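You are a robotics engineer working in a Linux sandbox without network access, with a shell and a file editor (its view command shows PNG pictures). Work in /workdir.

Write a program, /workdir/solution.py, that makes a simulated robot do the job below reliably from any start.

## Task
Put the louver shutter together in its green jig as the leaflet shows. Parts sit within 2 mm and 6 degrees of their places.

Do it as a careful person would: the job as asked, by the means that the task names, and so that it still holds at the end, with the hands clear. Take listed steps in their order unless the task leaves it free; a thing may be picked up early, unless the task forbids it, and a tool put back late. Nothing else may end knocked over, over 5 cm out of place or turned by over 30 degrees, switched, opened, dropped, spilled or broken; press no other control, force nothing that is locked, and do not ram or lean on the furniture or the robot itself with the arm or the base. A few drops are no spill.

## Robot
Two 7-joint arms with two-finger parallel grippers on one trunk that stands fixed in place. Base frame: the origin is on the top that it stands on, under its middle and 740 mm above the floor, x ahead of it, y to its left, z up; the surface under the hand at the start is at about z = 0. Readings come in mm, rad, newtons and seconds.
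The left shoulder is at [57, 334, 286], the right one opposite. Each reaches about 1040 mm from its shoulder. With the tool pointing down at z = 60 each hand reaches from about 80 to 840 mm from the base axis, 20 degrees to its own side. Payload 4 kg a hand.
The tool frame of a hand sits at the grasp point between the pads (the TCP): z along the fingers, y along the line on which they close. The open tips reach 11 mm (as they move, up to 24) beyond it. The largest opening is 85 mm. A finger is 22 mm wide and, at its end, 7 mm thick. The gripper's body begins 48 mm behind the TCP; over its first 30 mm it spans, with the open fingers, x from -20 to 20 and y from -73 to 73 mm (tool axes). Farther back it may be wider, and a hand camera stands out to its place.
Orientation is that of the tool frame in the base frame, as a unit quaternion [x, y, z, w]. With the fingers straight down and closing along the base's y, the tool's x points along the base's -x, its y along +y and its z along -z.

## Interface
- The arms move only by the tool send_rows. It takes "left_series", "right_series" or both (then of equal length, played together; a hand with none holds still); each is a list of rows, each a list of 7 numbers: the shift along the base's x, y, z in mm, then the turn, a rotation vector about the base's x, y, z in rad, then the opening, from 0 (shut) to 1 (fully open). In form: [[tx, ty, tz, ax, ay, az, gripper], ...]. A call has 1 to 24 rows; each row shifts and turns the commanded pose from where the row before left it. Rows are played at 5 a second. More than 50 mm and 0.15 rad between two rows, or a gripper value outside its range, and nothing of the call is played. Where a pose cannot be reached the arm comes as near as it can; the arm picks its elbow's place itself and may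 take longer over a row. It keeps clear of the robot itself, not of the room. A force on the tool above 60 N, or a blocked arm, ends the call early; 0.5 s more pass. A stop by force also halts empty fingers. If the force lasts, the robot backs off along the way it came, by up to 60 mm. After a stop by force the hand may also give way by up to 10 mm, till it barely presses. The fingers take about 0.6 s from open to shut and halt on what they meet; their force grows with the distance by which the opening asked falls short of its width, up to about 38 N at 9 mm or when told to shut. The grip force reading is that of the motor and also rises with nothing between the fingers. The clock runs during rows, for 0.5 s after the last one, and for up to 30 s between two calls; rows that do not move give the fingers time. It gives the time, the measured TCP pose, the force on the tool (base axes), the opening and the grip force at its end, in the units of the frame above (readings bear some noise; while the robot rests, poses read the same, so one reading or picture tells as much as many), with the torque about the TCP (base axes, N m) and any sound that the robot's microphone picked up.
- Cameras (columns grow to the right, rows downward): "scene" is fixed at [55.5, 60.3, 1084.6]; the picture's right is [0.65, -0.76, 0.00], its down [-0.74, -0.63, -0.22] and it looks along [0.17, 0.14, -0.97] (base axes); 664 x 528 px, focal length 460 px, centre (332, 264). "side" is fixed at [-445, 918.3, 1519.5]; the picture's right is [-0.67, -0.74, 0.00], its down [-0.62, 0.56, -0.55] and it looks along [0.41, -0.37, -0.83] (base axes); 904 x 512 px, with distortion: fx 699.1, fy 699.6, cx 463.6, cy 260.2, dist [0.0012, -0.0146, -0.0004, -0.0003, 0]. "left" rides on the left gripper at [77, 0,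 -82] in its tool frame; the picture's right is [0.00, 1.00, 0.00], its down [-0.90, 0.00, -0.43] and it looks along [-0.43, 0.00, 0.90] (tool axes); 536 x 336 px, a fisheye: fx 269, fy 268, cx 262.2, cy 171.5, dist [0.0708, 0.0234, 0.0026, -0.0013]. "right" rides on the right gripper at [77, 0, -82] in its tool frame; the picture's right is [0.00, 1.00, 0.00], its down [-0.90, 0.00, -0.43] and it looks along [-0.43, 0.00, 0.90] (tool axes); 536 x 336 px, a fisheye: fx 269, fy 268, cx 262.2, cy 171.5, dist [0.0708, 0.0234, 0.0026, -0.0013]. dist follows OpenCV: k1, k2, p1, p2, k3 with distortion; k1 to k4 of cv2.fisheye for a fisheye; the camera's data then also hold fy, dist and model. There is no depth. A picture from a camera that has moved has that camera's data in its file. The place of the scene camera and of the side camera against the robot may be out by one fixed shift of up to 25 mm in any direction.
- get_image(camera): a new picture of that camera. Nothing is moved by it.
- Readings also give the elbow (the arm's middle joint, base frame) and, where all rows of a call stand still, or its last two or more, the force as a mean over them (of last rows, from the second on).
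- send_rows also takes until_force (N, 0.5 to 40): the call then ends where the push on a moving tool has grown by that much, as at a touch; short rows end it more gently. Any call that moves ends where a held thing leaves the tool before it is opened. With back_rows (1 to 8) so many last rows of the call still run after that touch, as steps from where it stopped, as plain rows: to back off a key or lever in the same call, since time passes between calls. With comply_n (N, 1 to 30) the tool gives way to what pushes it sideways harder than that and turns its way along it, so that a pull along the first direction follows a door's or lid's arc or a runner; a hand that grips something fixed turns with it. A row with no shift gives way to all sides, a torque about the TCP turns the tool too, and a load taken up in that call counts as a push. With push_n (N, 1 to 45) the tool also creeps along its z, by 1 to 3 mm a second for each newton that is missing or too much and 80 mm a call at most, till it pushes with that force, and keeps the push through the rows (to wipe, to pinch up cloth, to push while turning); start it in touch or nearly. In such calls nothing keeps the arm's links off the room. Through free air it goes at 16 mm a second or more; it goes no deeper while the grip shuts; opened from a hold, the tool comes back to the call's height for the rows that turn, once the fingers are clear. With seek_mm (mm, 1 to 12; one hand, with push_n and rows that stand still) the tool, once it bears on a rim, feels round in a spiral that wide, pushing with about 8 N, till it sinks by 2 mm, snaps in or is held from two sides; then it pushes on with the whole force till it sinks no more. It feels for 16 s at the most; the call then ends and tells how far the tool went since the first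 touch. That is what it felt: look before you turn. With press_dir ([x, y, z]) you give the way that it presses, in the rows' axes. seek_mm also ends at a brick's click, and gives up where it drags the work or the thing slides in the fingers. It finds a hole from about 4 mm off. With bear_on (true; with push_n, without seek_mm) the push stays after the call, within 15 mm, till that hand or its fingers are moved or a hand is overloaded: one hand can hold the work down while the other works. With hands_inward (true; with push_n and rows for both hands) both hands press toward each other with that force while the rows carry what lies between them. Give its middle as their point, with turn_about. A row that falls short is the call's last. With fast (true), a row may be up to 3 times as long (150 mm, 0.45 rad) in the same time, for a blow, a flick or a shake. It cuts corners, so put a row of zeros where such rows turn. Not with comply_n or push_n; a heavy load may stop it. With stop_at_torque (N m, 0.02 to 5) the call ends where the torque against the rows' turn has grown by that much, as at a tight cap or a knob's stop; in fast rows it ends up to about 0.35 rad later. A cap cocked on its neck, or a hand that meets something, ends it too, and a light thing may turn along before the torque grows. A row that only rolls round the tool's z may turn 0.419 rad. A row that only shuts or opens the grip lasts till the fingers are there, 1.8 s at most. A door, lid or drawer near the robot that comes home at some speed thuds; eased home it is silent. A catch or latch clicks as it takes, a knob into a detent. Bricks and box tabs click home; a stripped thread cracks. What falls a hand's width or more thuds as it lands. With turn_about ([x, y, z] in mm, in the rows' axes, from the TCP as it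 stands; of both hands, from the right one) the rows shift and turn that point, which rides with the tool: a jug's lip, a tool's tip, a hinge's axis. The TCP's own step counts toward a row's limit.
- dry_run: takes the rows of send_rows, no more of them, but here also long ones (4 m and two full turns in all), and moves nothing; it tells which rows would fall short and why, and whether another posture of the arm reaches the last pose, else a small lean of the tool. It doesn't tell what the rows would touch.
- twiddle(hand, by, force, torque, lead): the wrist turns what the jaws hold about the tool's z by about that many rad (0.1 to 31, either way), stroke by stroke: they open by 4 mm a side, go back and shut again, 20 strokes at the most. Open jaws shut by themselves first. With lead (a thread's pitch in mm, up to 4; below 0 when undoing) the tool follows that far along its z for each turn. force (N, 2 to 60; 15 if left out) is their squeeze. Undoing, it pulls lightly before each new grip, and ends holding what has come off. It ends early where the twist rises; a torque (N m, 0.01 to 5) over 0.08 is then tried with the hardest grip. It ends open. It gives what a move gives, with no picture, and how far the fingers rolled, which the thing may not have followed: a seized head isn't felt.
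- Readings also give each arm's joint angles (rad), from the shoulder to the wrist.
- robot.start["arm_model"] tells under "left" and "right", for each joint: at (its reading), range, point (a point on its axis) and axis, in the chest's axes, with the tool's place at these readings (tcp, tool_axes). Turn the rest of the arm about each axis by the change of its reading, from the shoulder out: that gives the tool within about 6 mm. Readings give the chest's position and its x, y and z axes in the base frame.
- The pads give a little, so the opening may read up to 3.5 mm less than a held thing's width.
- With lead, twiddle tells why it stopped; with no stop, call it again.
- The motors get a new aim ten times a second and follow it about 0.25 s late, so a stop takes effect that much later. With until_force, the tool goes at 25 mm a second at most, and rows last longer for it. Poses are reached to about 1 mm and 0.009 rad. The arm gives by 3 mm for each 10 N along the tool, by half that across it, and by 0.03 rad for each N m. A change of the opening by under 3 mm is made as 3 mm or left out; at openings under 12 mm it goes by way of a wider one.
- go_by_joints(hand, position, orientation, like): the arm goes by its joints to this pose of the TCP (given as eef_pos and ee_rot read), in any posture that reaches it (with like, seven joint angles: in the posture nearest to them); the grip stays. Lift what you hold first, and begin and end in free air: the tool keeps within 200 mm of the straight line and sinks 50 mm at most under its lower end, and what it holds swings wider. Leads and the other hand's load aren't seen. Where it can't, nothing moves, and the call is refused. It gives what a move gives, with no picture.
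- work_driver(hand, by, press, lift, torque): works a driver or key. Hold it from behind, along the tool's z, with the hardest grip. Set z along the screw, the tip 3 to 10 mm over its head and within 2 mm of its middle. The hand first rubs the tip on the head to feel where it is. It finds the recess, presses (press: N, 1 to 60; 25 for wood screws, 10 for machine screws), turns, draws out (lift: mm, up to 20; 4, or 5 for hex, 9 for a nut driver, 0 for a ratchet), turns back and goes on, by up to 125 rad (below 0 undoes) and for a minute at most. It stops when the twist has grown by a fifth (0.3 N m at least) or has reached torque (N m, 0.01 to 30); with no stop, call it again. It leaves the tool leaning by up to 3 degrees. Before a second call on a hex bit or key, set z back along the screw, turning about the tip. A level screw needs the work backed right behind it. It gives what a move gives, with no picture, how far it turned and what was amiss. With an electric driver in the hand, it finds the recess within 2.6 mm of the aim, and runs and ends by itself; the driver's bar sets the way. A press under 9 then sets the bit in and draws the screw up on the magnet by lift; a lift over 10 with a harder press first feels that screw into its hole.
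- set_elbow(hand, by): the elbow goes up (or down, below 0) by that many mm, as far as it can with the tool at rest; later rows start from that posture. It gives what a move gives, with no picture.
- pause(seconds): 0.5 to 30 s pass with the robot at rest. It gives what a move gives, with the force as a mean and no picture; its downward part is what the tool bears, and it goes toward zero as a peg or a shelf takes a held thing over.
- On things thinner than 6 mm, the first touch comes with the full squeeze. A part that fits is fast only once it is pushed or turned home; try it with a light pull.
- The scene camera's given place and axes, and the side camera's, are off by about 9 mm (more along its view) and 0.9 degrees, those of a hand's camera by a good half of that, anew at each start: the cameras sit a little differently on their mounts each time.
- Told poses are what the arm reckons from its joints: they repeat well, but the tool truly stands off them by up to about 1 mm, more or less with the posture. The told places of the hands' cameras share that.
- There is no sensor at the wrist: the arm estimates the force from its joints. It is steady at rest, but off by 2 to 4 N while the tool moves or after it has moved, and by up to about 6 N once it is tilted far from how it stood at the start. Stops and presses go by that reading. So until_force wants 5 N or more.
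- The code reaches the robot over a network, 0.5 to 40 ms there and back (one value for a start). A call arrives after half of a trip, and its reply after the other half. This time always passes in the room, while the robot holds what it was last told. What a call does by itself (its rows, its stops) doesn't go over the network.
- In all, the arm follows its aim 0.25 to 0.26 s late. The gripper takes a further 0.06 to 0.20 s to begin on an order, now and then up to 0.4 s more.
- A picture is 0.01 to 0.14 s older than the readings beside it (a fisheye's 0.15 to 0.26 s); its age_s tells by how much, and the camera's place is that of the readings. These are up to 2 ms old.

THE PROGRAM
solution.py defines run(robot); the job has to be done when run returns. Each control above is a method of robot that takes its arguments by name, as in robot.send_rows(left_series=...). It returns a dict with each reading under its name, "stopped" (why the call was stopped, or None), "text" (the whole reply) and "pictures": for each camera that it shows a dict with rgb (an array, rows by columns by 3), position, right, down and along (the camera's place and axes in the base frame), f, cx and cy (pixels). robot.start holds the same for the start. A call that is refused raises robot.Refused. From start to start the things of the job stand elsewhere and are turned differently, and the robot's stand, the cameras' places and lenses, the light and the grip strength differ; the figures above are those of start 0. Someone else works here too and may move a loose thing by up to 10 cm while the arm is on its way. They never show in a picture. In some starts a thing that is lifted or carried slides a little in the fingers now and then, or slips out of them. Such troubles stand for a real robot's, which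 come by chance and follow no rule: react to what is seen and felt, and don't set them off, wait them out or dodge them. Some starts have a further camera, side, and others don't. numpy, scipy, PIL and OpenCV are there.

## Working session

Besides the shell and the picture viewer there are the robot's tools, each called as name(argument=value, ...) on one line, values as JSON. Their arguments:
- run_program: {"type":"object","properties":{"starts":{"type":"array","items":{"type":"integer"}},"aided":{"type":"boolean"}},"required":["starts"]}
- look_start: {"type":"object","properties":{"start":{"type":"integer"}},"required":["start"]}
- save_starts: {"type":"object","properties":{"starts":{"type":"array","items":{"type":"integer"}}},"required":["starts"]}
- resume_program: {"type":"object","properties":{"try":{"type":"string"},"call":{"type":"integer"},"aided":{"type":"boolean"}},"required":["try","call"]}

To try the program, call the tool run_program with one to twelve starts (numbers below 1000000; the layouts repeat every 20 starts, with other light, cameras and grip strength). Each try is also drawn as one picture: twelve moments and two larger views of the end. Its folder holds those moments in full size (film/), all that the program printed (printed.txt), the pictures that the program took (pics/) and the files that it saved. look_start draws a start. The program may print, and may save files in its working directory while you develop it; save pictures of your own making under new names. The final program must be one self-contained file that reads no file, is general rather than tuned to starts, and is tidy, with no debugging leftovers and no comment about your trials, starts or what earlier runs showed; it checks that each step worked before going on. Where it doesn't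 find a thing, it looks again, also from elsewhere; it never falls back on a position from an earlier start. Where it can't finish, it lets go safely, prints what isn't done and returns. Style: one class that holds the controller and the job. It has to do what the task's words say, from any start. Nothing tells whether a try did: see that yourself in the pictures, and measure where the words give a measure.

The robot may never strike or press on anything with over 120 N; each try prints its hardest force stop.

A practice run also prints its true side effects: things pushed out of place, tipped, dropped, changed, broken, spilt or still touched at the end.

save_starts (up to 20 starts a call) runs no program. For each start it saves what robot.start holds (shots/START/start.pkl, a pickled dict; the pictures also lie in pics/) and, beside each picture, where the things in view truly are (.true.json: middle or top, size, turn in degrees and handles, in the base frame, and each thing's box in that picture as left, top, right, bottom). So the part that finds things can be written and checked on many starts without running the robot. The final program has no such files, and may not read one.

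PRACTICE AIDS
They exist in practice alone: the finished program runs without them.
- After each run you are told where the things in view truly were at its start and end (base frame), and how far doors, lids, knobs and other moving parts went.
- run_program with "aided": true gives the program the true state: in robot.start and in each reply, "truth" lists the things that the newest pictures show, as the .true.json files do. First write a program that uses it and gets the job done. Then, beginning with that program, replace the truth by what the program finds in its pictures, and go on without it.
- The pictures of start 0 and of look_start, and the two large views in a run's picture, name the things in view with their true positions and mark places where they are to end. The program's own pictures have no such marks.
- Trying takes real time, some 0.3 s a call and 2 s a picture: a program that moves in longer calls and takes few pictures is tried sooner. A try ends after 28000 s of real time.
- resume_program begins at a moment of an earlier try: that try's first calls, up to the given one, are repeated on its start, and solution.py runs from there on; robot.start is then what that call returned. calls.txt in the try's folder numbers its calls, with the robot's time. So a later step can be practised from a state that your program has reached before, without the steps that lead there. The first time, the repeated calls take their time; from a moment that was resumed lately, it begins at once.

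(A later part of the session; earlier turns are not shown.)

```bash
cd /workdir && cat src/b_vision.py src/c_detect.py
```

```text
# ---------------------------------------------------------------- measuring in pictures

def make_view(picture, mount, screens):
    """A hand camera's picture; `screens` are the robot's own bodies in front of it."""
    told = shift(*picture["position"])
    axes = np.c_[picture["right"], picture["down"], picture["along"]]
    told[:3, :3] = Rotation.from_matrix(axes).as_matrix()
    view = Record(rgb=picture["rgb"].astype(np.float32), told=told, mount=mount,
                  drift=Record(pose=np.eye(4)), screens=screens, dist=list(picture["dist"]),
                  focal=np.array([picture["f"], picture["fy"]]),
                  centre=np.array([picture["cx"], picture["cy"]]))
    mask_screens(view)
    return view


def camera(view):
    return view.told @ view.mount.pose @ view.drift.pose


def fisheye(view, angles):
    return angles * np.polyval(view.dist[::-1] + [1], angles ** 2)


def project(view, points):
    local = transform(inverse(camera(view)), points)
    radius = np.hypot(local[..., 0], local[..., 1]) + 1e-9
    angles = np.minimum(np.arctan2(radius, local[..., 2]), 1.5)
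    return local[..., :2] * (fisheye(view, angles) / radius)[..., None] * view.focal + view.centre


def mask_screens(view, step=4):
    """Note in the view which pixels show the room, and not one of its screens."""
    height, width = view.rgb.shape[:2]
    pixels = np.stack(np.meshgrid(np.arange(0, width, step), np.arange(0, height, step)), -1)
    flat = (pixels.reshape(-1, 2) + (step - 1) / 2 - view.centre) / view.focal
    table = np.linspace(0, 1.5, 60)
    angles = np.interp(np.linalg.norm(flat, axis=1), fisheye(view, table), table)
    rays = np.c_[unit(flat) * np.sin(angles)[:, None], np.cos(angles)] @ camera(view)[:3, :3].T
    eye = camera(view)[:3, 3]
    ends = eye + rays * (eye[2] / np.maximum(-rays[:, 2:], 0.2))
    covered = hidden(eye, ends, solids(view.screens), grow=1.5).reshape(pixels.shape[:2])
    view.clear = cv2.resize((~covered).astype(np.float32), (width, height))
    view.clear[:3] = view.clear[-3:] = view.clear[:, :3] = view.clear[:, -3:] = 0


def sample(image, pixels):
    """Values of the image at a grid of pixels; zero outside."""
    return cv2.remap(image, pixels.astype(np.float32), None, cv2.INTER_LINEAR)


def visible_edges(view, item, scene):
    """Edge samples of the thing that the view shows apart from their neighbours."""
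    eye = camera(view)[:3, 3]
    own_eye = transform(inverse(item.pose), eye)
    edges = peg_outline(own_eye) if item.kind == "peg" else SHAPES[item.kind].edges
    sight = own_eye - edges[:, :3]
    distance = np.linalg.norm(sight, axis=1, keepdims=True)
    facing = (edges[:, 6:12].reshape(-1, 2, 3) @ sight[..., None])[..., 0] / distance
    breadth = facing * edges[:, 12:14] * view.focal[0] / distance
    blurred_crease = (facing.min(1) > 0) & (breadth.min(1) < 3)
    points = transform(item.pose, edges[:, :3])
    usable = (facing.max(1) > 0.12) & ~blurred_crease
    usable &= sample(view.clear, project(view, points)[None])[0] > 0.99
    usable[usable] = ~hidden(eye, points[usable], scene)
    return edges[usable]


def match_edges(view, item, scene, reach):
    """For each visible edge sample, the picture's edge within `reach` pixels across it."""
    edges = visible_edges(view, item, scene)
    if len(edges) < 3:
        return None
    points = transform(item.pose, edges[:, :3])
    pixels = project(view, points)
    along = unit(project(view, points + 0.1 * edges[:, 3:6] @ item.pose[:3, :3].T) - pixels)
    across = along[:, ::-1] * [-1, 1]
    steps = np.arange(-reach - 3, reach + 3.01, 0.5)
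    lines = pixels[:, None] + across[:, None] * steps[:, None]
    lines = np.clip([lines + side * along[:, None] for side in (-1.5, -0.5, 0.5, 1.5)],
                    0, np.array(view.rgb.shape[1::-1]) - 1)
    profiles = np.mean([sample(view.rgb, grid) for grid in lines], axis=0)
    slopes = 2 * gaussian_filter1d(profiles, 1.8, axis=1, order=1)
    light = slopes.mean(2)
    strength = np.sqrt(light ** 2 + 4 * ((slopes - light[..., None]) ** 2).sum(2))
    if item.kind == "peg":
        outward = ((pixels - project(view, item.pose[:3, 3])) * across).sum(1, keepdims=True)
        strength *= light * outward > 0
    peaks = (strength == maximum_filter(strength, (1, 3))) & (np.abs(steps) <= reach)
    best = (peaks * strength * np.exp(-(steps / reach) ** 2)).argmax(1).clip(1, len(steps) - 2)
    rows = np.arange(len(edges))
    before, peak, after = (strength[rows, best + k] for k in (-1, 0, 1))
    bend = np.minimum(before - 2 * peak + after, -1e-6)
    error = steps[best] + np.clip(0.25 * (before - after) / bend, -0.5, 0.5)
    weights = np.where(peaks[rows, best] & (peak > 4), np.minimum(peak / 10, 1), 0)
    return Record(view=view, item=item, points=edges[:, :3], across=across, error=error,
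                  pixels=pixels + error[:, None] * across, weights=weights)


def match_all(views, items, others, reach):
    scene = solids(bodies(items + [other for other in others if all(other is not i for i in items)]))
    matches = (match_edges(view, item, scene, reach) for view in views for item in items)
    return [match for match in matches if match]


def unknown(owner, shifts, turns, axes=np.eye(3)):
    """A pose to be fitted, with its spread (mm and degrees) along the given axes."""
    both = np.kron(np.eye(2), axes)
    spread = np.r_[np.ones(3) * shifts, np.radians(np.ones(3) * turns)]
    return Record(owner=owner, prior=owner.pose, precision=both @ np.diag(spread ** -2) @ both.T)


def sensitivity(match, unknowns):
    """Errors of the matched samples in pixels, and their change with each unknown."""
    view, item = match.view, match.item
    points = transform(item.pose, match.points)
    probes = project(view, points + 0.01 * np.vstack([np.zeros(3), np.eye(3)])[:, None])
    errors = ((probes - match.pixels) * match.across).sum(2)
    slope = (errors[1:] - errors[0]).T / 0.01
    pose = camera(view)
    by_item = np.c_[slope, np.cross(points - item.pose[:3, 3], slope)]
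    by_camera = -np.c_[slope @ pose[:3, :3], np.cross(points - pose[:3, 3], slope) @ pose[:3, :3]]
    columns = [by_item * (u.owner is item) + by_camera * (u.owner is view.mount or u.owner is view.drift)
               for u in unknowns]
    return errors[0], np.hstack(columns)


def fit(views, items, others, unknowns, reaches):
    """Adjust the unknown poses till the edges of the items lie on those of the pictures."""
    for reach in reaches:
        matches = match_all(views, items, others, reach)
        for _ in range(3):
            normal = block_diag(*[u.precision for u in unknowns])
            pull = np.concatenate([u.precision @ offset(u.owner.pose, u.prior) for u in unknowns])
            for match in matches:
                errors, change = sensitivity(match, unknowns)
                weighted = change.T * match.weights / (1 + (4 * errors / reach) ** 2)
                normal += weighted @ change
                pull -= weighted @ errors
            for u, step in zip(unknowns, np.linalg.solve(normal, pull).reshape(-1, 6)):
                u.owner.pose = moved(u.owner.pose, step[:3], step[3:])


def evidence(views, item, others):
    """The share of the thing's visible edges that the pictures confirm."""
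    votes = [m.weights * np.exp(-(m.error / 1.2) ** 2) for m in match_all(views, [item], others, 2)]
    return sum(vote.sum() for vote in votes) / (sum(len(vote) for vote in votes) + 5)


# ---------------------------------------------------------------- finding things

CELL = 2.0
SURE = 0.6


def log_colours(view):
    logs = np.log(cv2.GaussianBlur(view.rgb, (0, 0), 0.7) + 6)
    return np.dstack([logs[..., 0] - logs[..., 1], logs[..., 2] - logs[..., 1], logs.mean(2)])


def table_colour(views):
    """The grey table's colour in the pictures of one camera."""
    colours = np.concatenate([log_colours(view)[view.clear > 0.99][::7] for view in views])
    grey = (np.abs(colours[:, :2] - [0.04, -0.06]) < 0.15).all(1) & (colours[:, 2] > np.log(70))
    return np.median(colours[grey], axis=0)


def colour_mask(view, colour):
    """How surely each pixel has the named colour, from 0 to 1."""
    red, blue, light = np.moveaxis(log_colours(view) - view.mount.table, 2, 0)
    margins = {"green": (-red - 0.08, -red - blue - 0.15),
               "red": (red - 0.18, red + 0.7 * blue - 0.09),
               "tan": (-blue - 0.15, 0.05 - red - 0.7 * blue, red + 0.02),
               "dark": ((-light - 0.7) / 4, 0.25 - np.abs(red))}[colour]
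    return np.clip(0.5 + np.min(margins, axis=0) / 0.08, 0, 1).astype(np.float32)


def overhead(views, colour, heights, area):
    """A map of the table: how surely the views agree on that colour at all the heights."""
    grid = np.stack(np.meshgrid(*[np.arange(*span, CELL) for span in area], indexing="ij"), -1)
    masks = [np.dstack([colour_mask(view, colour) * view.clear, view.clear]) for view in views]
    layers = []
    for height in heights:
        points = np.dstack([grid, np.full(grid.shape[:2], height)])
        total = np.zeros(grid.shape)
        for view, mask in zip(views, masks):
            nearness = 300 ** 2 / ((points - camera(view)[:3, 3]) ** 2).sum(2, keepdims=True)
            total += sample(mask, project(view, points)) * nearness ** 2
        layers.append(total[..., 0] / (total[..., 1] + 0.002))
    return np.min(layers, axis=0).astype(np.float32) ** 2


def find_patches(chart, area, outline, border, least):
    """Planar poses at which the outline's boxes stand out in a map, the clearest first."""
    middles, halves = outline.mean(1)[:, :2], (outline[:, 1] - outline[:, 0])[:, :2] / 2
    extent = np.abs(outline[..., :2]).max((0, 1))
    reach = int((np.linalg.norm(extent) + border) / CELL) + 1
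    grid = np.stack(np.mgrid[-reach:reach + 1, -reach:reach + 1], -1) * CELL
    best, best_yaw = np.zeros_like(chart), np.zeros_like(chart)
    for yaw in np.arange(0, 180, max(2.0, 250 / extent.max())):
        outside = (np.abs((grid @ spin(Z, yaw)[:2, :2])[:, :, None] - middles) - halves).max(3).min(2)
        inner = np.clip(0.5 - outside / CELL, 0, 1)
        around = np.clip(0.5 - (outside - border) / CELL, 0, 1) - inner
        score = cv2.filter2D(chart, -1, inner / inner.sum() - around / around.sum(),
                             borderType=cv2.BORDER_CONSTANT)
        best_yaw[score > best] = yaw
        best = np.maximum(best, score)
    peaks = np.argwhere((best == maximum_filter(best, int(extent.min() + 3) | 1)) & (best > least))
    return [shift(area[0][0] + i * CELL, area[1][0] + j * CELL) @ spin(Z, best_yaw[i, j])
            for i, j in sorted(peaks, key=lambda peak: -best[tuple(peak)])]


def footprint(colour, heights, outline, border, least, guesses):
    return Record(colour=colour, heights=heights, outline=np.array(outline), border=border,
                  least=least, guesses=guesses)


RACK_PLACES = [shift(0, RACK_PITCH * k, 22) for k in range(-3, 4)]
FIXTURES = [
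    footprint("tan", [31], [transform(place, SHAPES["slat"].boxes[0]) for place in RACK_PLACES], 11, 0.15,
              [("full rack", np.eye(4))]),
    footprint("tan", [15], [block(34, 160, 0, 0)], 10, 0.5, [("peg block", np.eye(4))]),
]
LOOSE_PARTS = [
    footprint("red", [8], [block(300, 34, 0, 0)], 10, 0.4,
              [("cover", shift(z=4.5))] + [(kind, shift(z=14) @ spin(Z, yaw))
                                           for kind in ("hinge stile", "plain stile") for yaw in (0, 180)]),
    footprint("red", [20], [block(190, 40, 0, 0)], 10, 0.4, [("rail", shift(z=14))]),
    footprint("dark", [8, 19, 30], [block(9, 9, 0, 0)], 6, 0.15, [("peg", shift(z=PEG_LENGTH / 2))]),
    footprint("dark", [5], [block(38, 9, 0, 0)], 5, 0.2, [("peg", shift(z=PEG_RADIUS) @ spin(Y, 90))]),
]


def resting(item, spread=8.0):
    """The unknown of a thing that can only slide and turn on its support."""
    return unknown(item, (spread, spread, 0.05), (0.01, 0.01, spread))


def recognise(views, area, footprints, known):
    """The things in the area that the pictures confirm, apart from the known ones."""
    found = []
    for mark in footprints:
        chart = overhead(views, mark.colour, mark.heights, area)
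        for patch in find_patches(chart, area, mark.outline, mark.border, mark.least)[:12]:
            if clearance(patch[None, :3, 3] + mark.heights[0] * Z, solids(bodies(known + found))) < 2:
                continue
            guesses = [thing(kind, patch @ rest) for kind, rest in mark.guesses]
            for guess in guesses:
                near = nearest_views(views, guess)
                fit(near, [guess], known + found, [resting(guess)], (5, 3, 2))
                guess.evidence = evidence(near, guess, known + found)
            best = max(guesses, key=lambda guess: guess.evidence)
            if 0.5 < best.evidence < 0.72: print('   seen', best.kind, pv(best.pose), [float(round(g.evidence, 2)) for g in guesses])  #dbg
            if best.evidence > SURE:
                found.append(best)
    return found


def nearest_views(views, item, count=5):
    """The views that show most of the thing, from closest by."""
    def worth(view):
        points = transform(item.pose, SHAPES[item.kind].edges[::4, :3])
        shown = sample(view.clear, project(view, points)[None]).mean()
        return shown / np.linalg.norm(camera(view)[:3, 3] - item.pose[:3, 3])
    return sorted(views, key=worth, reverse=True)[:count]


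def find_jig(views, area):
    """The jig's rough pose; its lettering tells the hinge side."""
    chart = overhead(views, "green", [JIG_HEIGHT], area)
    patches = find_patches(chart, area, SHAPES["jig"].boxes[:1], 30, 0.4)
    if not patches:
        return None

    def green_at_lettering(pose):
        strip = transform(pose, skin([box(-112, -96, -45, 45, 0, 0)], 4))
        return sample(chart, ((strip[None, :, :2] - np.array(area)[:, 0]) / CELL)[..., ::-1]).mean()
    return min((shift(z=JIG_HEIGHT) @ patches[0] @ spin(Z, yaw) for yaw in (0, 180)), key=green_at_lettering)


def find_leaflet(views, jig):
    """The leaflet that stands somewhere behind the jig."""
    guesses = [thing("leaflet", shift(*jig.pose[:2, 3], 6) @ shift(x, y) @ spin(Z, yaw) @ spin(Y, LEAFLET_SLANT))
               for x, y, yaw in itertools.product(range(165, 270, 25), range(-100, 101, 25), (-3, 3))]
    for guess in guesses:
        fit(views, [guess], [jig], [unknown(guess, (20, 20, 0.1), (0.01, 0.01, 4))], (14, 7, 3))
        guess.evidence = evidence(views, guess, [jig])
    return max(guesses, key=lambda guess: guess.evidence)
```

```bash
cd /workdir && cat src/d_parts.py src/dev.py src/z_run.py build.py lib.py
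```

```text
# ---------------------------------------------------------------- the parts and their places

def part(width, top, leans, offsets, depths, alike, landmark, entry, shortfalls=(0,), bias=0.0):
    """How a kind of part is handled; it is gripped across its own y and seated down its own z.

    alike: turns that leave it unchanged; landmark: x of a feature that the camera has to see in
    the hand; entry: height over its place where it begins to engage; shortfalls: heights over
    its place at which it may be let go. The choices for a grip are listed best first.
    """
    grips = []
    for flip, lean, (along, a), (depth, d) in itertools.product(
            (0, 180), leans, zip(offsets, itertools.count()), zip(depths, itertools.count())):
        tips = shift(along, 0, top - depth + 11 * abs(np.sin(np.radians(lean))))
        tool = tips @ spin(Z, flip) @ DOWN @ spin(Y, lean) @ shift(z=-fingertip(width))
        marks = transform(inverse(tool @ CAMERA), np.array([[-landmark, 0, top], [landmark, 0, top]]))
        angles = np.degrees(np.arctan2(-marks[:, 0], marks[:, 2]))
        if not landmark or ((angles > -3) & (angles < 30)).any():
            grips.append(Record(tool=tool, cost=(lean / 20) ** 2 + 0.15 * a + 0.6 * d))
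    return Record(width=width, top=top, grips=sorted(grips, key=lambda grip: grip.cost),
                  alike=alike, entry=entry, shortfalls=shortfalls, bias=bias)


LEANS = (0, -12, 12, -24, 24, -36, 36)
ONE_WAY = [np.eye(4)]
BOTH_WAYS = [np.eye(4), spin(Z, 180)]
STILE = part(34, 14, LEANS, (0, -15, 15, -30, 30, -45, 45), (22, 15, 9), ONE_WAY, 55, 10)
PARTS = {
    "hinge stile": STILE,
    "plain stile": STILE,
    "rail": part(40, 14, LEANS, (0, -12, 12, -25, 25, -40, 40), (20, 14, 9), BOTH_WAYS, 84, 14),
    "cover": part(34, 4.5, LEANS, (-45, 45, -55, 55, -70, 70, -85, 85), (7,), BOTH_WAYS, 136, 10),
    "slat": part(5.6, 13, LEANS, (0, -12, 12, -24, 24), (10, 8), BOTH_WAYS, 68, 31,
                 (0, 5, 10, 14, 17, 20, 22), -0.5),
    "peg": part(2 * PEG_RADIUS, PEG_LENGTH / 2, (0, -15, 15, -30, 30, -45, 45), (0,), (17, 13),
                [spin(X, flip) @ spin(Z, yaw) for flip in (0, 180) for yaw in range(0, 360, 15)],
                0, FRAME_HEIGHT, (4, 9, 13)),
}


def leaflet_places():
    """The places in the jig's frame, in the leaflet's order.

    Each names the earlier places that it has to match, with the points (x, y) where it meets them.
    """
    def place(name, kind, pose, *joints):
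        return Record(name=name, kind=kind, pose=pose, joints=joints, item=None)

    lengthwise, middle = spin(Z, -90), FRAME_HEIGHT / 2
    stiles = {x: place(kind, kind, shift(x, 0, middle) @ lengthwise)
              for kind, x in (("hinge stile", -PEG_X), ("plain stile", PEG_X))}
    rails = {y: place(f"rail {n}", "rail", shift(0, y, middle), *[(stiles[x], (x, y)) for x in stiles])
             for n, y in enumerate((PEG_Y, -PEG_Y), 1)}
    pegs = [place(f"peg {n}", "peg", shift(x, y, PEG_LENGTH / 2), (stiles[x], (x, y)), (rails[y], (x, y)))
            for n, (x, y) in enumerate(itertools.product(stiles, rails), 1)]
    slats = [place(f"slat {n}", "slat", shift(0, y, 16) @ spin(X, SLOT_SLANT),
                   *[(stiles[x], (0.85 * x, y)) for x in stiles])
             for n, y in enumerate(SLOT_PITCH * np.arange(3, -4, -1), 1)]
    covers = [place(f"cover {n}", "cover", shift(x, 0, FRAME_HEIGHT + 4.5) @ lengthwise,
                    *[(stiles[x], (x, y)) for y in rails])
              for n, x in enumerate((PEG_X, -PEG_X), 1)]
    return [*stiles.values(), *rails.values(), *pegs, *slats, *covers]


def matching_pose(place, jig):
    """Where the part has to go so as to meet the parts that are in already."""
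    if not place.joints:
        return jig.pose @ place.pose
    points, errors = [], []
    for other, point in place.joints:
        actual = inverse(jig.pose) @ nearest_alike(other.item, jig.pose @ other.pose)
        points.append(np.r_[point, FRAME_HEIGHT / 2])
        errors.append(transform(actual @ inverse(other.pose), points[-1]) - points[-1])
    span = points[1] - points[0]
    turn = np.cross(span, errors[1] - errors[0])[2] / (span @ span + 1)
    return jig.pose @ moved(place.pose, np.mean(errors, axis=0) * [1, 1, 0], turn * Z)


def nearest_alike(item, pose):
    """Of the poses that look the same as the item's own, the nearest to the given one."""
    return min((item.pose @ turn for turn in PARTS[item.kind].alike), key=lambda own: gap(own, pose)[1])


@functools.lru_cache(maxsize=64)
def gripper_skin(opening):
    boxes = gripper_boxes(opening)
    return np.r_[skin(boxes[:4], 5.5), skin(boxes[4:], 16)]


def effort(hand, tools):
    """How awkward the poses are for the arm."""
    arms = [posture(hand, tool) for tool in tools]
    strain, roll = max(arm.strain for arm in arms), max(abs(arm.roll) for arm in arms)
    return np.inf if strain > 1 or roll > ROLL_LIMIT else 4 * strain ** 3 + (roll / 150) ** 6


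def crowding(room):
    """The price of passing a thing at this distance."""
    return np.inf if room < -2.5 else 1.5 * max(2.5 - room, 0) ** 2 + 0.02 * max(8 - room, 0)


# ======== development harness (not part of the final file)
import pickle as _pickle, time as _time, traceback as _tb


class _Recorder:
    def __init__(s, robot):
        s._r = robot; s.start = robot.start; s.Refused = robot.Refused; s.n = 0; s.t0 = _time.time()
        s._f = open('replies.pkl', 'wb'); s._dump('start', {}, robot.start)

    def _dump(s, name, kw, r):
        if isinstance(r, dict):
            r = dict(r)
            r['pictures'] = {k: dict(p, rgb=cv2.imencode('.png', p['rgb'])[1]) for k, p in (r.get('pictures') or {}).items() if k in HANDS}
        _pickle.dump((name, kw, r), s._f); s._f.flush()

    def checkpoint(s, job):
        _pickle.dump({k: v for k, v in vars(job).items() if k not in ('robot', 'reading')}, open('state_%03d.pkl' % s.n, 'wb'))

    def __getattr__(s, name):
        f = getattr(s._r, name)
        def call(**kw):
            try:
                r = f(**kw)
            except s.Refused as e:
                s._dump(name, kw, 'REFUSED ' + str(e)); print('REFUSED', name, e); raise
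            s.n += 1; s._dump(name, kw, r)
            if r.get('stopped'): print('   [%d] stopped:' % s.n, r['stopped'])
            return r
        return call


def run(robot):
    rec = _Recorder(robot)
    if 'RESUME' in globals():
        job = ShutterAssembly.__new__(ShutterAssembly)
        vars(job).update(_pickle.load(open(RESUME, 'rb')), robot=rec, reading=robot.start)
        rec.n = int(RESUME[-7:-4])
        if 'left_eef_pos' not in job.reading:
            job.reading = rec.pause(seconds=0.5)
    else:
        job = ShutterAssembly(rec)
    try:
        experiment(job) if 'experiment' in globals() else job.run()
    except Exception:
        print(_tb.format_exc())
    print('calls', rec.n, 'real', round(_time.time() - rec.t0), 'cpu', round(_time.process_time()), 'robot t', job.reading['t'])


def run(robot):
    ShutterAssembly(robot).run()
import sys,glob
parts=sorted(glob.glob('/workdir/src/[a-y]_*.py'))
args=sys.argv[1:]
if args[:1]==['final']:
    text=''.join(open(p).read() for p in parts+['/workdir/src/z_run.py'])
    text=''.join(l for l in text.splitlines(True) if not l.rstrip().endswith('#dbg'))
else:
    text=''.join(open(p).read() for p in parts+['/workdir/src/dev.py']+[a for a in args if a.endswith('.py')])
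    for a in args:
        if a.endswith('.pkl'): text+='\nRESUME = %r\n'%glob.glob('/workdir/runs/'+a)[0]
open('/workdir/solution.py','w').write(text)
import glob,pickle,sys,time
_time=time
for _p in sorted(glob.glob('/workdir/src/[a-y]_*.py')): exec(compile(open(_p).read(),_p,'exec'))
np.set_printoptions(precision=2,suppress=True,linewidth=170)
def load(run):
    out=[]; f=open(glob.glob(f'/workdir/runs/{run}*/replies.pkl')[0],'rb')
    while True:
        try: n,kw,r=pickle.load(f)
        except EOFError: return out
        if isinstance(r,dict):
            for p in r['pictures'].values(): p['rgb']=cv2.imdecode(p['rgb'],1)
        out.append((n,kw,r))
class End(Exception): pass
class Replay:
    class Refused(Exception): pass
    def __init__(s,run,stop=None): s.log=load(run); s.start=s.log[0][2]; s.n=0; s.stop=stop
    def checkpoint(s,job): pass
    def __getattr__(s,name):
        def call(**kw):
            if s.n+1>=len(s.log) or s.n==s.stop: raise End()
            s.n+=1; n,k,r=s.log[s.n]
            if n!=name: raise End(f'diverged at {s.n}: {n} vs {name}')
            if isinstance(r,str): raise s.Refused(r)
            return r
        return call
def pv(p):
    return '(%.1f %.1f %.1f | %.1f %.1f %.1f)'%(*p[:3,3],*Rotation.from_matrix(p[:3,:3]).as_euler('xyz',degrees=True))
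def draw(view,items,others=(),s=2,crop=None):
    im=cv2.resize(view.rgb[...,::-1].astype(np.uint8),None,fx=s,fy=s,interpolation=cv2.INTER_CUBIC)
    edge=cv2.Canny(cv2.resize((view.clear>.99).astype(np.uint8)*255,None,fx=s,fy=s),50,100)>0; im[edge]=(255,0,0)
    for m in match_all([view],list(items),list(others),2):
        px=project(view,transform(m.item.pose,m.points))
        for a,w,e in zip(px,m.weights,m.error):
            cv2.circle(im,tuple(np.round((a+.5)*s-.5).astype(int)),1 if s>2 else 0,(0,255,255) if w>0 and abs(e)<1.2 else (255,0,255),-1)
    return im
```

```bash
cd /workdir && cat src/e_class.py
```

```text
# ---------------------------------------------------------------- the controller and the job

TABLE_AREA = ((0, 780), (-660, 800))
SURVEY_HEIGHT = 320.0
SURVEY_STATIONS = ((480, 140, 250), (310, 10, 175), (480, 320, 120), (520, 470, 190), (360, 620, 260))
LOOK_HEIGHT = 56.0
HOVER = 9.0
ATTEMPTS = 5
MAX_ROWS = 24
FRAME_KINDS = ("hinge stile", "plain stile", "rail")


class ShutterAssembly:
    """Builds the shutter; a step that cannot be done raises RuntimeError."""

    def __init__(self, robot):
        self.robot = robot
        self.reading = robot.start
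        self.opening = {hand: FULL_OPENING for hand in HANDS}
        self.mount = {hand: Record(pose=np.eye(4), table=None) for hand in HANDS}
        self.roll_sense = {hand: np.sign(np.dot(arm["axis"][6], arm["tool_axes"][2]))
                           for hand, arm in robot.start["arm_model"].items() if hand in HANDS}
        self.held = {hand: None for hand in HANDS}
        self.active = None
        self.jig = None
        self.fixtures = []
        self.loose = []
        self.places = leaflet_places()

    def seated(self):
        return [place.item for place in self.places if place.item]

    def things(self):
        return self.fixtures + self.seated() + self.loose

    # ------------------------------------------------------------ moving

    def tool(self, hand):
        pose = shift(*self.reading[hand + "_eef_pos"])
        pose[:3, :3] = Rotation.from_quat(self.reading[hand + "_ee_rot"]).as_matrix()
        return pose

    def rows(self, hand, poses):
        share = self.opening[hand] / FULL_OPENING
        return [[*offset(a, b).tolist(), share] for a, b in zip([self.tool(hand)] + poses, poses)]

    def follow(self, hand, poses, **options):
        """Play the poses; tells whether the tool arrived without a stop."""
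        rows = self.rows(hand, poses)
        for first in range(0, len(rows), MAX_ROWS):
            series = rows[first:first + MAX_ROWS]
            self.reading = self.robot.send_rows(**{hand + "_series": series}, **options)
            distance, angle = gap(self.tool(hand), poses[first + len(series) - 1])
            if self.reading["stopped"] or distance > 8 or angle > 4:
                return False
        return True

    def arm_bodies(self, hand):
        tool, elbow = self.tool(hand), np.array(self.reading[hand + "_elbow"])
        return [(tool, gripper_boxes(self.reading[hand + "_width"])), limb(shoulder(hand), elbow, 55),
                limb(elbow, transform(tool, -WRIST_TO_TCP * Z), 50)]

    def obstacles(self, hand, but=None, arm=True):
        """What this hand and its load have to keep clear of, with or without the other arm."""
        room = bodies([item for item in self.things() if item is not but]) + [(np.eye(4), np.r_[TRUNK, TABLE])]
        return solids(room + arm * self.arm_bodies(HANDS[hand == "left"]))

    def passable(self, hand, path, points, scene, margin):
        """Whether the arm can follow the path while the points keep their distance."""
        arms = [posture(hand, pose) for pose in [self.tool(hand)] + path]
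        rolls = np.unwrap([arm.roll for arm in arms], period=360)
        joint = self.roll_sense[hand] * np.degrees(self.reading[hand + "_joint angles"][6])
        rolls += 360 * round((joint - rolls[0]) / 360)
        return (np.abs(rolls).max() <= max(ROLL_LIMIT, abs(rolls[0])) + 10
                and max(arm.strain for arm in arms) < max(1, arms[0].strain) + 0.1
                and all(clearance(transform(pose, points), scene) > margin for pose in path))

    def route(self, hand, goal):
        """A free path to the goal, as low and as direct as the room allows; None without one."""
        start, scene = self.tool(hand), self.obstacles(hand)
        points = gripper_skin(self.opening[hand])
        if self.held[hand]:
            load = self.held[hand]
            points = np.r_[points, transform(load.grip, skin(SHAPES[load.kind].boxes, 9))]
        margin = min(14, *(clearance(transform(pose, points), scene) - 2 for pose in (start, goal)))
        turn = Rotation.from_matrix(goal[:3, :3] @ start[:3, :3].T).as_quat()
        short = wrap(2 * np.degrees(np.arctan2(turn[2], turn[3])))
        for height, ahead, yaw in itertools.product((0, 110, 170, 240, 330, 420), (None, 340, 430),
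                                                    (short, short - np.copysign(360, short))):
            above, over = (moved(pose, max(height - pose[2, 3], 0) * Z) for pose in (start, goal))
            across = blend(above, over, yaw)
            if ahead:
                middle = across[len(across) // 2]
                detour = (ahead - middle[0, 3]) * X
                across = blend(above, over, yaw, steps=len(across) + int(abs(detour[0]) / 18) + 2)
                across = [moved(pose, detour * np.sin(np.pi * (k + 1) / len(across)))
                          for k, pose in enumerate(across)]
            path = blend(start, above) + across + blend(over, goal)
            if self.passable(hand, path, points, scene, margin):
                return path
        return None

    def travel(self, hand, goal):
        path = self.route(hand, goal)
        if path is None:
            raise RuntimeError(f"the {hand} hand has no free way to {goal[:3, 3].round()}")
        if not self.follow(hand, path):
            raise RuntimeError(f"the {hand} hand did not get through: {self.reading['stopped']}")
        droop = posture(hand, goal).elbow - self.reading[hand + "_elbow"][2]
        if droop > 10:
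            self.reading = self.robot.set_elbow(hand=hand, by=float(droop))
            print('  elbow', round(droop), np.degrees(self.reading[hand + '_joint angles']).round(), offset(goal, self.tool(hand)).round(2))  #dbg

    def park(self, hand):
        rest = shift(420, 580 * SIDE[hand], SURVEY_HEIGHT) @ spin(Z, 200 * SIDE[hand]) @ DOWN
        if gap(self.tool(hand), rest)[0] > 120:
            self.travel(hand, rest)

    # ------------------------------------------------------------ looking

    def picture(self, hand):
        self.reading = self.robot.pause(seconds=0.5)
        picture = self.robot.get_image(camera=hand)["pictures"][hand]
        own = gripper_boxes(self.reading[hand + "_width"])[:-BOXES_BEHIND_CAMERA]
        screens = [(self.tool(hand), own), (np.eye(4), TRUNK)] + self.arm_bodies(HANDS[hand == "left"])
        screens += bodies([item for item in self.fixtures if item.kind == "leaflet"])
        return make_view(picture, self.mount[hand], screens)

    def sweep(self):
        """Pictures of the whole table from both hands."""
        views = []
        for hand in HANDS:
            self.park(HANDS[hand == "left"])
            for x, y, yaw in SURVEY_STATIONS:
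                side = SIDE[hand]
                self.travel(hand, shift(x, y * side, SURVEY_HEIGHT) @ spin(Z, yaw * side) @ DOWN)
                views.append(self.picture(hand))
        return views

    def calibrate(self, views, reaches):
        """Fit the jig together with the true places of the cameras on the hands."""
        unknowns = [resting(self.jig, 20)] + [unknown(mount, 10, 1) for mount in self.mount.values()]
        for kind, stage in zip(("jig plate", "jig"), reaches):
            self.jig.kind = kind
            fit(views, [self.jig], self.things(), unknowns, stage)
            unknowns += [unknown(view.drift, 0.4, 0.06) for view in views]
            for view in views:
                mask_screens(view)

    def survey(self):
        """Find the jig, calibrate on it, and find all else on the table."""
        for hand in HANDS:
            tool = self.tool(hand)
            self.follow(hand, blend(tool, moved(tool, max(SURVEY_HEIGHT - tool[2, 3], 0) * Z)))
        views = self.sweep()
        for mount in self.mount.values():
            mount.table = table_colour([view for view in views if view.mount is mount])
        pose = find_jig(views, TABLE_AREA)
        if pose is None:
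            raise RuntimeError("the jig is not to be seen")
        self.jig = thing("jig", pose)
        self.calibrate(views, [(14, 9, 6), (4,)])
        leaflet = find_leaflet(views, self.jig)
        self.fixtures = [self.jig, leaflet, thing("wall", shift(leaflet.pose[0, 3]))]
        for view in views:
            view.screens += bodies([leaflet])
            view.drift.pose = np.eye(4)
        centre = self.jig.pose[:3, 3]
        for hand in HANDS[::-1]:
            self.park(HANDS[hand == "left"])
            home = np.degrees(np.arctan2(*(shoulder(hand) - centre)[1::-1]))
            for turn, height in ((-110, 200), (0, 150), (110, 200)):
                pose = shift(*centre[:2], height) @ spin(Z, home + turn) @ DOWN
                if self.route(hand, pose):
                    self.travel(hand, pose)
                    views.append(self.picture(hand))
        self.calibrate(views, [(10, 6, 4), (4, 3, 2, 2)])
        print('jig', pv(self.jig.pose), 'leaflet', pv(leaflet.pose), round(leaflet.evidence, 2), [pv(m.pose) for m in self.mount.values()])  #dbg
        for item in recognise(views, TABLE_AREA, FIXTURES, self.things()):
            if item.kind == "full rack":
                item.kind = "rack"
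                self.loose += [thing("slat", item.pose @ place) for place in RACK_PLACES]
            self.fixtures.append(item)
        self.take_in(recognise(views, TABLE_AREA, LOOSE_PARTS, self.things()))

    def take_in(self, found):
        """Add the best confirmed of the found parts, as far as such parts are missing."""
        for item in sorted(found, key=lambda item: -item.evidence):
            needed = sum(place.kind == item.kind and not place.item for place in self.places)
            if sum(other.kind == item.kind for other in self.loose) < needed:
                self.loose.append(item)

    def measure(self, view, item, spread, reaches):
        """Fit a part and the frame in the jig to one view; tells how well the part is confirmed."""
        frame = [other for other in self.seated() if other.kind in FRAME_KINDS and other is not item]
        unknowns = [spread, unknown(view.drift, 0.5, 0.08)]
        unknowns += [unknown(other, (0.4, 0.4, 0.05), (0.01, 0.01, 0.2)) for other in frame]
        fit([view], [item], self.things(), [spread], reaches)
        fit([view], [item, self.jig] + frame, self.things(), unknowns, (3, 2))
        return evidence([view], item, self.things())

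    # ------------------------------------------------------------ planning a grip

    def best_stance(self, hand, tools, width, way, scene, shortfalls, bound):
        """The best of equivalent tool poses at which the fingers shut on or open from a part.

        The tool comes and goes along `way`. Gives None if none costs less than the bound.
        """
        best = None
        rated = [(effort(hand, [tool, moved(tool, 50 * way)]), tool) for tool in tools]
        for awkward, tool in sorted(rated, key=lambda pair: pair[0]):
            for shortfall, play in itertools.product(shortfalls, (5, 3.5, 2)):
                cost = awkward + 0.08 * (shortfall - shortfalls[0]) + 0.15 * (5 - play) ** 2
                for rise in (0, 20, 50):
                    if cost < bound:
                        pose = moved(tool, (shortfall + rise) * way)
                        cost += crowding(clearance(transform(pose, gripper_skin(width + 2 * play)), scene, 8))
                if cost < bound:
                    bound = cost
                    best = Record(cost=cost, tool=tool, opening=width + 2 * play, shortfall=shortfall)
        return best

    def plan_move(self, items, goal, shortfalls):
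        """The part, hand and grip that best bring one of the items to the goal; None without one."""
        best, bound = None, 40.0
        for item, hand in itertools.product(items, HANDS):
            kind, scene = PARTS[item.kind], self.obstacles(hand, but=item, arm=False)
            change = 0.3 * (hand != self.active)
            for grip in kind.grips:
                spare = bound - grip.cost - change - 0.2
                if spare <= 0:
                    break
                pick = self.best_stance(hand, [item.pose @ turn @ grip.tool for turn in kind.alike],
                                        kind.width, Z, scene, (0,), spare)
                drop = pick and self.best_stance(hand, [goal @ turn @ grip.tool for turn in kind.alike],
                                                 kind.width, goal[:3, 2], scene, shortfalls, spare - pick.cost)
                if drop:
                    bound = grip.cost + change + pick.cost + drop.cost
                    best = Record(item=item, hand=hand, pick=pick, drop=drop, cost=bound)
        return best

    # ------------------------------------------------------------ handling a part

    def set_opening(self, hand, opening):
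        self.opening[hand] = opening
        self.follow(hand, [self.tool(hand)] * 3)

    def trim(self, hand, goal):
        """Bring the tool as near to a close goal as the steps of the arm's aim allow."""
        for _ in range(4):
            miss = offset(self.tool(hand), goal) / AIM_STEP
            step = np.trunc(miss + 0.43 * np.sign(miss)) * AIM_STEP
            if not step.any():
                break
            end = moved(self.tool(hand), step[:3], step[3:])
            if not self.follow(hand, blend(self.tool(hand), end, stride=15) + [end]):
                raise RuntimeError(f"the {hand} hand fell short: {self.reading['stopped']}")

    def slide(self, hand, step, stride=14.0, **options):
        """Shift the tool along a straight line; tells whether it got all the way."""
        tool = self.tool(hand)
        return self.follow(hand, blend(tool, moved(tool, step), stride=stride), **options)

    def pick(self, plan):
        hand, item, kind = plan.hand, plan.item, PARTS[plan.item.kind]
        grip = inverse(item.pose) @ plan.pick.tool
        rise = LOOK_HEIGHT - transform(plan.pick.tool, gripper_skin(plan.pick.opening))[:, 2].min()
        self.take_over(hand)
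        self.opening[hand] = plan.pick.opening + 20
        self.travel(hand, moved(plan.pick.tool, rise * Z))
        view = self.picture(hand)
        before = item.pose  #dbg
        fit([view], [item], self.things(), [resting(item, 3)], (10, 6, 3, 2))
        seen = evidence([view], item, self.things())
        print('  look', round(seen, 2), pv(item.pose), 'moved', offset(before, item.pose)[:3].round(1))  #dbg
        if seen < 0.45:
            self.loose.remove(item)
            raise RuntimeError(f"the {item.kind} is not where it was")
        goal = item.pose @ grip
        self.opening[hand] = plan.pick.opening
        self.trim(hand, moved(goal, (self.tool(hand)[2, 3] - goal[2, 3]) * Z))
        self.slide(hand, (goal[2, 3] - self.tool(hand)[2, 3]) * Z, 5.0, until_force=10)
        if gap(self.tool(hand), goal)[0] > 3:
            raise RuntimeError(f"the fingers met something beside the {item.kind}")
        self.set_opening(hand, 0.0)
        print('  gripped', self.reading[hand + '_width'], self.reading[hand + '_grip_force'], self.reading[hand + '_ft_force'], pv(inverse(goal) @ self.tool(hand)))  #dbg
        if not max(kind.width - 4.5, 1.2) < self.reading[hand + "_width"] < kind.width + 2:
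            self.set_opening(hand, plan.pick.opening)
            raise RuntimeError(f"the fingers did not get the {item.kind}")
        self.loose.remove(item)
        item.grip = inverse(grip)
        self.held[hand] = item
        if not self.slide(hand, (rise + 5) * Z):
            raise RuntimeError(f"the {item.kind} did not come up: {self.reading['stopped']}")

    def measure_load(self, hand):
        """Find how the part sits in the fingers."""
        item, tool = self.held[hand], self.tool(hand)
        item.pose = tool @ item.grip
        spread = unknown(item, (4, 1, 4), (1, 5, 1), tool[:3, :3])
        seen = self.measure(self.picture(hand), item, spread, (12, 7, 4))
        print('  in hand', round(seen, 2), pv(inverse(item.grip) @ inverse(tool) @ item.pose), self.reading[hand + '_width'])  #dbg
        if seen < 0.4:
            raise RuntimeError(f"the {item.kind} is not seen in the hand")
        item.grip = inverse(tool) @ item.pose

    def seat(self, plan, place):
        hand, item, kind = plan.hand, plan.item, PARTS[place.kind]
        way = (self.jig.pose @ place.pose)[:3, 2]
        turn = inverse(matching_pose(place, self.jig)) @ plan.drop.tool @ item.grip
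        self.travel(hand, moved(plan.drop.tool, (kind.entry + HOVER) * way))
        for attempt in range(3):
            self.measure_load(hand)
            goal = matching_pose(place, self.jig) @ turn @ inverse(item.grip)
            self.trim(hand, moved(goal, (kind.entry + 4) * way + kind.bias * (self.jig.pose @ place.pose)[:3, 1]))
            err = lambda: pv(inverse(matching_pose(place, self.jig)) @ self.tool(hand) @ item.grip @ inverse(turn))  #dbg
            before = err()  #dbg
            height = offset(goal, self.tool(hand))[:3] @ way
            self.slide(hand, ((plan.drop.shortfall or -1.5) - height) * way, 3.0, until_force=12)
            height = offset(goal, self.tool(hand))[:3] @ way
            print('  insert', before, '->', err(), self.reading[hand + '_ft_force'])  #dbg
            if height < plan.drop.shortfall + 2:
                break
            self.slide(hand, (kind.entry + HOVER - height) * way)
        else:
            raise RuntimeError(f"{place.name} does not go in")
        self.set_opening(hand, plan.drop.opening)
        item.pose = matching_pose(place, self.jig) @ turn
        self.held[hand], place.item = None, item
        self.slide(hand, (50 - height) * way)

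    def confirm(self, hand, place):
        item = place.item
        view = self.picture(hand)
        way = (self.jig.pose @ place.pose)[:3, :3]
        base = item.pose
        guesses = []
        for rise in np.arange(0, PARTS[place.kind].shortfalls[-1] + 1, 2.0):
            item.pose = moved(base, rise * way[:, 2])
            fit([view], [item], self.things(), [unknown(item, (1, 1, 2), (1, 1, 1), way)], (4, 3))
            guesses.append((evidence([view], item, self.things()), item.pose))
        item.pose = max(guesses, key=lambda guess: guess[0])[1]
        seen = self.measure(view, item, unknown(item, (1, 1, 2), (1, 1, 1), way), (3,))
        print('  confirm', round(seen, 2), pv(inverse(self.jig.pose @ place.pose) @ nearest_alike(item, self.jig.pose @ place.pose)))  #dbg

    def take_over(self, hand):
        self.park(HANDS[hand == "left"])
        self.active = hand

    def fill(self, place):
        items = [item for item in self.loose if item.kind == place.kind]
        t0 = _time.process_time()  #dbg
        plan = self.plan_move(items, matching_pose(place, self.jig), PARTS[place.kind].shortfalls)
        if not plan:
            raise RuntimeError(f"no way to bring {place.name}")
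        print(place.name, 'call', self.robot.n, plan.hand, 'cost %.1f %.1f %.1f' % (plan.cost, plan.pick.cost, plan.drop.cost), 'grip', pv(inverse(plan.item.pose) @ plan.pick.tool), plan.pick.opening, plan.drop.opening, plan.drop.shortfall, 'cpu %.1f' % (_time.process_time() - t0))  #dbg
        self.pick(plan)
        self.seat(plan, place)
        self.confirm(plan.hand, place)

    def run(self):
        if not self.jig:  #dbg
            self.survey()
        for place in self.places:
            if not place.item:
                self.robot.checkpoint(self)  #dbg
                self.fill(place)
```

```bash
cd /workdir && cat runs/011_start3/printed.txt; ls runs/011_start3 runs/011_start3/pics | head -120; cat track.py joints.py; ls exp
```

```text
  elbow 12 [-21.  18. -30.  85.   9.  79.  50.] [-0.5  0.   0.   0.   0.   0. ]
  elbow 33 [ 39.  30. -19. 100.  12.  52. -10.] [ 0.01  0.62  0.7   0.   -0.    0.  ]
  elbow 29 [ 40.  26. -17.  95.   8.  60. 103.] [-0.19  0.92 -0.1   0.    0.    0.  ]
jig (336.8 19.9 12.0 | 0.0 0.0 0.0) leaflet (550.9 19.8 6.0 | -0.0 30.0 0.0) 0.89 ['(-1.1 -4.4 5.3 | -0.2 0.6 -0.0)', '(-0.6 6.1 10.9 | -0.3 0.2 -0.4)']
   seen peg (657.9 -216.9 4.9 | -75.3 90.0 0.0) [0.59]
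hinge stile call 60 right cost 0.9 0.2 0.4 grip (-0.0 0.0 15.2 | 180.0 0.0 180.0) 44 44 0 cpu 0.1
  look 0.78 (334.2 253.3 14.1 | -0.0 -0.0 -177.2) moved [-0.3 -0.9  0. ]
  gripped 34.0 22.0 [0.8, 0.5, 0.5] (-0.1 0.0 0.5 | -0.0 0.1 0.1)
  in hand 0.84 (-0.6 -0.0 0.7 | 0.0 -0.3 -0.0) 34.0
  insert (-0.3 -0.0 14.1 | 0.2 0.0 -0.1) -> (-0.7 -0.4 0.5 | 0.1 -0.1 -0.1) [0.0, -0.9, 5.7]
  confirm 0.86 (-0.6 -0.6 0.7 | -0.2 -0.1 -0.0)
plain stile call 81 left cost 2.2 0.6 1.0 grip (-4.8 0.0 17.0 | -180.0 12.0 -180.0) 44 44 0 cpu 0.0
  look 0.82 (304.5 342.4 14.1 | 0.0 -0.0 177.6) moved [-0.6 -0.6  0. ]
  gripped 34.0 22.5 [-0.9, 1.9, 2.7] (-0.3 -0.1 0.6 | 0.2 0.3 0.1)
  elbow 19 [ 48.  37.  21. 110. -42.  35. -86.] [ 0.37  1.19  0.79 -0.   -0.   -0.01]
  in hand 0.9 (-0.8 0.6 1.1 | 0.1 -0.4 0.1) 34.0
  insert (-0.1 0.1 14.1 | -0.1 0.3 -0.3) -> (0.1 0.2 0.4 | -0.2 0.2 -0.3) [-0.8, 2.5, 3.9]
  confirm 0.9 (-0.1 0.1 0.7 | 0.3 0.1 -0.2)
rail 1 call 104 right cost 0.5 0.1 0.0 grip (12.0 -0.0 16.5 | 180.0 0.0 -0.0) 50 50 0 cpu 0.0
  look 0.86 (515.0 -327.7 14.1 | -0.0 -0.0 86.7) moved [-0.3 -0.1  0. ]
  gripped 40.0 21.7 [0.3, 0.4, 1.4] (0.4 -0.3 0.3 | 0.3 0.2 -0.3)
  in hand 0.75 (-0.5 -0.0 0.3 | -0.0 0.2 0.1) 40.0
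   [117] stopped: stopped in row 7 (right hand): the force on the tool changed by as much as was asked; the commanded pose now lies on the row's line, as far along as the tool got
  insert (0.5 -0.5 17.7 | -0.0 -0.0 -0.1) -> (0.2 1.0 9.2 | -0.0 -0.1 -0.1) [-1.9, 0.6, 1.5]
  in hand 0.75 (-0.5 0.2 -0.7 | 0.0 -5.1 -0.2) 40.0
  insert (-0.2 0.2 18.5 | -0.4 -0.1 0.2) -> (-0.3 0.5 0.2 | -0.1 -0.0 0.3) [-0.8, -1.1, 4.8]
  confirm 0.93 (0.1 0.8 0.3 | -0.1 -0.0 -0.1)
rail 2 call 129 right cost 0.5 0.2 0.0 grip (4.7 -0.0 18.3 | 180.0 12.0 -0.0) 50 50 0 cpu 0.0
  look 0.9 (444.5 -295.6 14.0 | 0.0 0.0 91.0) moved [-0.2 -0.3  0. ]
  gripped 40.0 21.4 [-0.5, 0.7, 0.4] (0.2 0.3 -0.2 | -0.1 -0.2 -0.4)
  in hand 0.85 (0.4 -0.4 -0.5 | 0.1 -0.2 -0.4) 40.0
   [144] stopped: stopped in row 5 (right hand): the force on the tool changed by as much as was asked; the commanded pose now lies on the row's line, as far along as the tool got
  insert (0.1 0.7 18.2 | -0.5 -0.1 -0.0) -> (0.4 0.5 13.1 | -0.3 -0.0 -0.2) [0.3, 1.1, -1.2]
  in hand 0.83 (-0.4 -0.2 1.1 | 0.5 0.3 0.2) 40.5
   [151] stopped: stopped in row 5 (right hand): the force on the tool changed by as much as was asked; the commanded pose now lies on the row's line, as far along as the tool got
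  insert (0.1 -0.2 18.5 | 0.2 0.3 -0.0) -> (0.5 -0.5 13.1 | 0.6 0.4 0.0) [0.4, 1.0, 0.9]
  in hand 0.83 (-0.1 -0.2 0.0 | 0.4 -0.1 0.0) 40.5
   [158] stopped: stopped in row 5 (right hand): the force on the tool changed by as much as was asked; the commanded pose now lies on the row's line, as far along as the tool got
  insert (0.2 -0.0 17.6 | 0.1 0.1 -0.1) -> (0.1 0.1 13.7 | 0.1 0.1 -0.1) [-0.9, 0.9, 1.0]
Traceback (most recent call last):
  File "solution.py", line 1143, in run
    experiment(job) if 'experiment' in globals() else job.run()
                                                      ~~~~~~~^^
  File "solution.py", line 1098, in run
    self.fill(place)
    ~~~~~~~~~^^^^^^^
  File "solution.py", line 1089, in fill
    self.seat(plan, place)
    ~~~~~~~~~^^^^^^^^^^^^^
  File "solution.py", line 1057, in seat
    raise RuntimeError(f"{place.name} does not go in")
RuntimeError: rail 2 does not go in

calls 159 real 136 cpu 19 robot t 259.5
runs/011_start3:
calls.txt
film
film.png
pics
printed.txt
replies.pkl
solution.py
state_060.pkl
state_081.pkl
state_104.pkl
state_129.pkl

runs/011_start3/pics:
000_left.json
000_left.png
000_right.json
000_right.png
000_scene.json
000_scene.png
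000_side.json
000_side.png
010_left.json
010_left.png
014_left.json
014_left.png
018_left.json
018_left.png
021_left.json
021_left.png
025_left.json
025_left.png
029_right.json
029_right.png
032_right.json
032_right.png
037_right.json
037_right.png
041_right.json
041_right.png
045_right.json
045_right.png
050_right.json
050_right.png
055_right.json
055_right.png
060_right.json
060_right.png
068_left.json
068_left.png
072_left.json
072_left.png
076_left.json
076_left.png
083_right.json
083_right.png
092_right.json
092_right.png
101_right.json
101_right.png
107_left.json
107_left.png
118_left.json
118_left.png
128_left.json
128_left.png
133_right.json
133_right.png
141_right.json
141_right.png
146_right.json
146_right.png
156_right.json
156_right.png
159_right.json
159_right.png
167_right.json
167_right.png
176_right.json
176_right.png
183_right.json
183_right.png
from lib import *
log=load(sys.argv[1]); a,b=int(sys.argv[2]),int(sys.argv[3])
def tool(r,h):
    p=shift(*r[h+'_eef_pos']); p[:3,:3]=Rotation.from_quat(r[h+'_ee_rot']).as_matrix(); return p
last=log[0][2]; base=int(sys.argv[4]) if len(sys.argv)>4 else 0
for i,(n,kw,r) in enumerate(log):
    i+=base
    if n=='send_rows' and isinstance(r,dict):
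        h='left' if 'left_series' in kw else 'right'; rows=np.array(kw[h+'_series']); p=tool(last,h)
        for row in rows: p=moved(p,row[:3],row[3:6])
        if a<=i<=b: print(i,h[0],len(rows),'sum',rows[:,:3].sum(0).round(1),'miss',(offset(p,tool(r,h))*[1,1,1,1e3,1e3,1e3]).round(1),'F',r[h+'_ft_force'],'w',r[h+'_width'],{k:v for k,v in kw.items() if 'series' not in k} or '','STOP' if r['stopped'] else '','dt %.1f'%(r['t']-last['t']))
    elif a<=i<=b: print(i,n)
    if isinstance(r,dict) and 'left_eef_pos' in r: last=r
from lib import *
log=load(sys.argv[1]); a,b=int(sys.argv[2]),int(sys.argv[3]); last={}
def tool(r,h):
    p=shift(*r[h+'_eef_pos']); p[:3,:3]=Rotation.from_quat(r[h+'_ee_rot']).as_matrix(); return p
for i,(n,kw,r) in enumerate(log):
    if isinstance(r,dict) and 'left_eef_pos' in r and a<=i<=b:
        for h in HANDS:
            q=np.degrees(r[h+'_joint angles'])
            if h not in last or abs(q-last[h]).max()>8:
                T=tool(r,h); w=T[:3,3]-310*T[:3,2]-shoulder(h); sp=np.linalg.norm(w)
                q2=90-np.degrees(np.arcsin(w[2]/sp))-np.degrees(np.arccos(np.clip((sp**2+420.8**2-314.3**2)/(2*sp*420.8),-1,1)))
                print(i,n[:4],h[0],T[:3,3].round().astype(int),q.round().astype(int),'q2',round(q2),'roll',round(posture(h,T).roll),"strain %.1f"%posture(h,T).strain,'elbow',np.round(r[h+'_elbow']).astype(int)); last[h]=q
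track1.py
```

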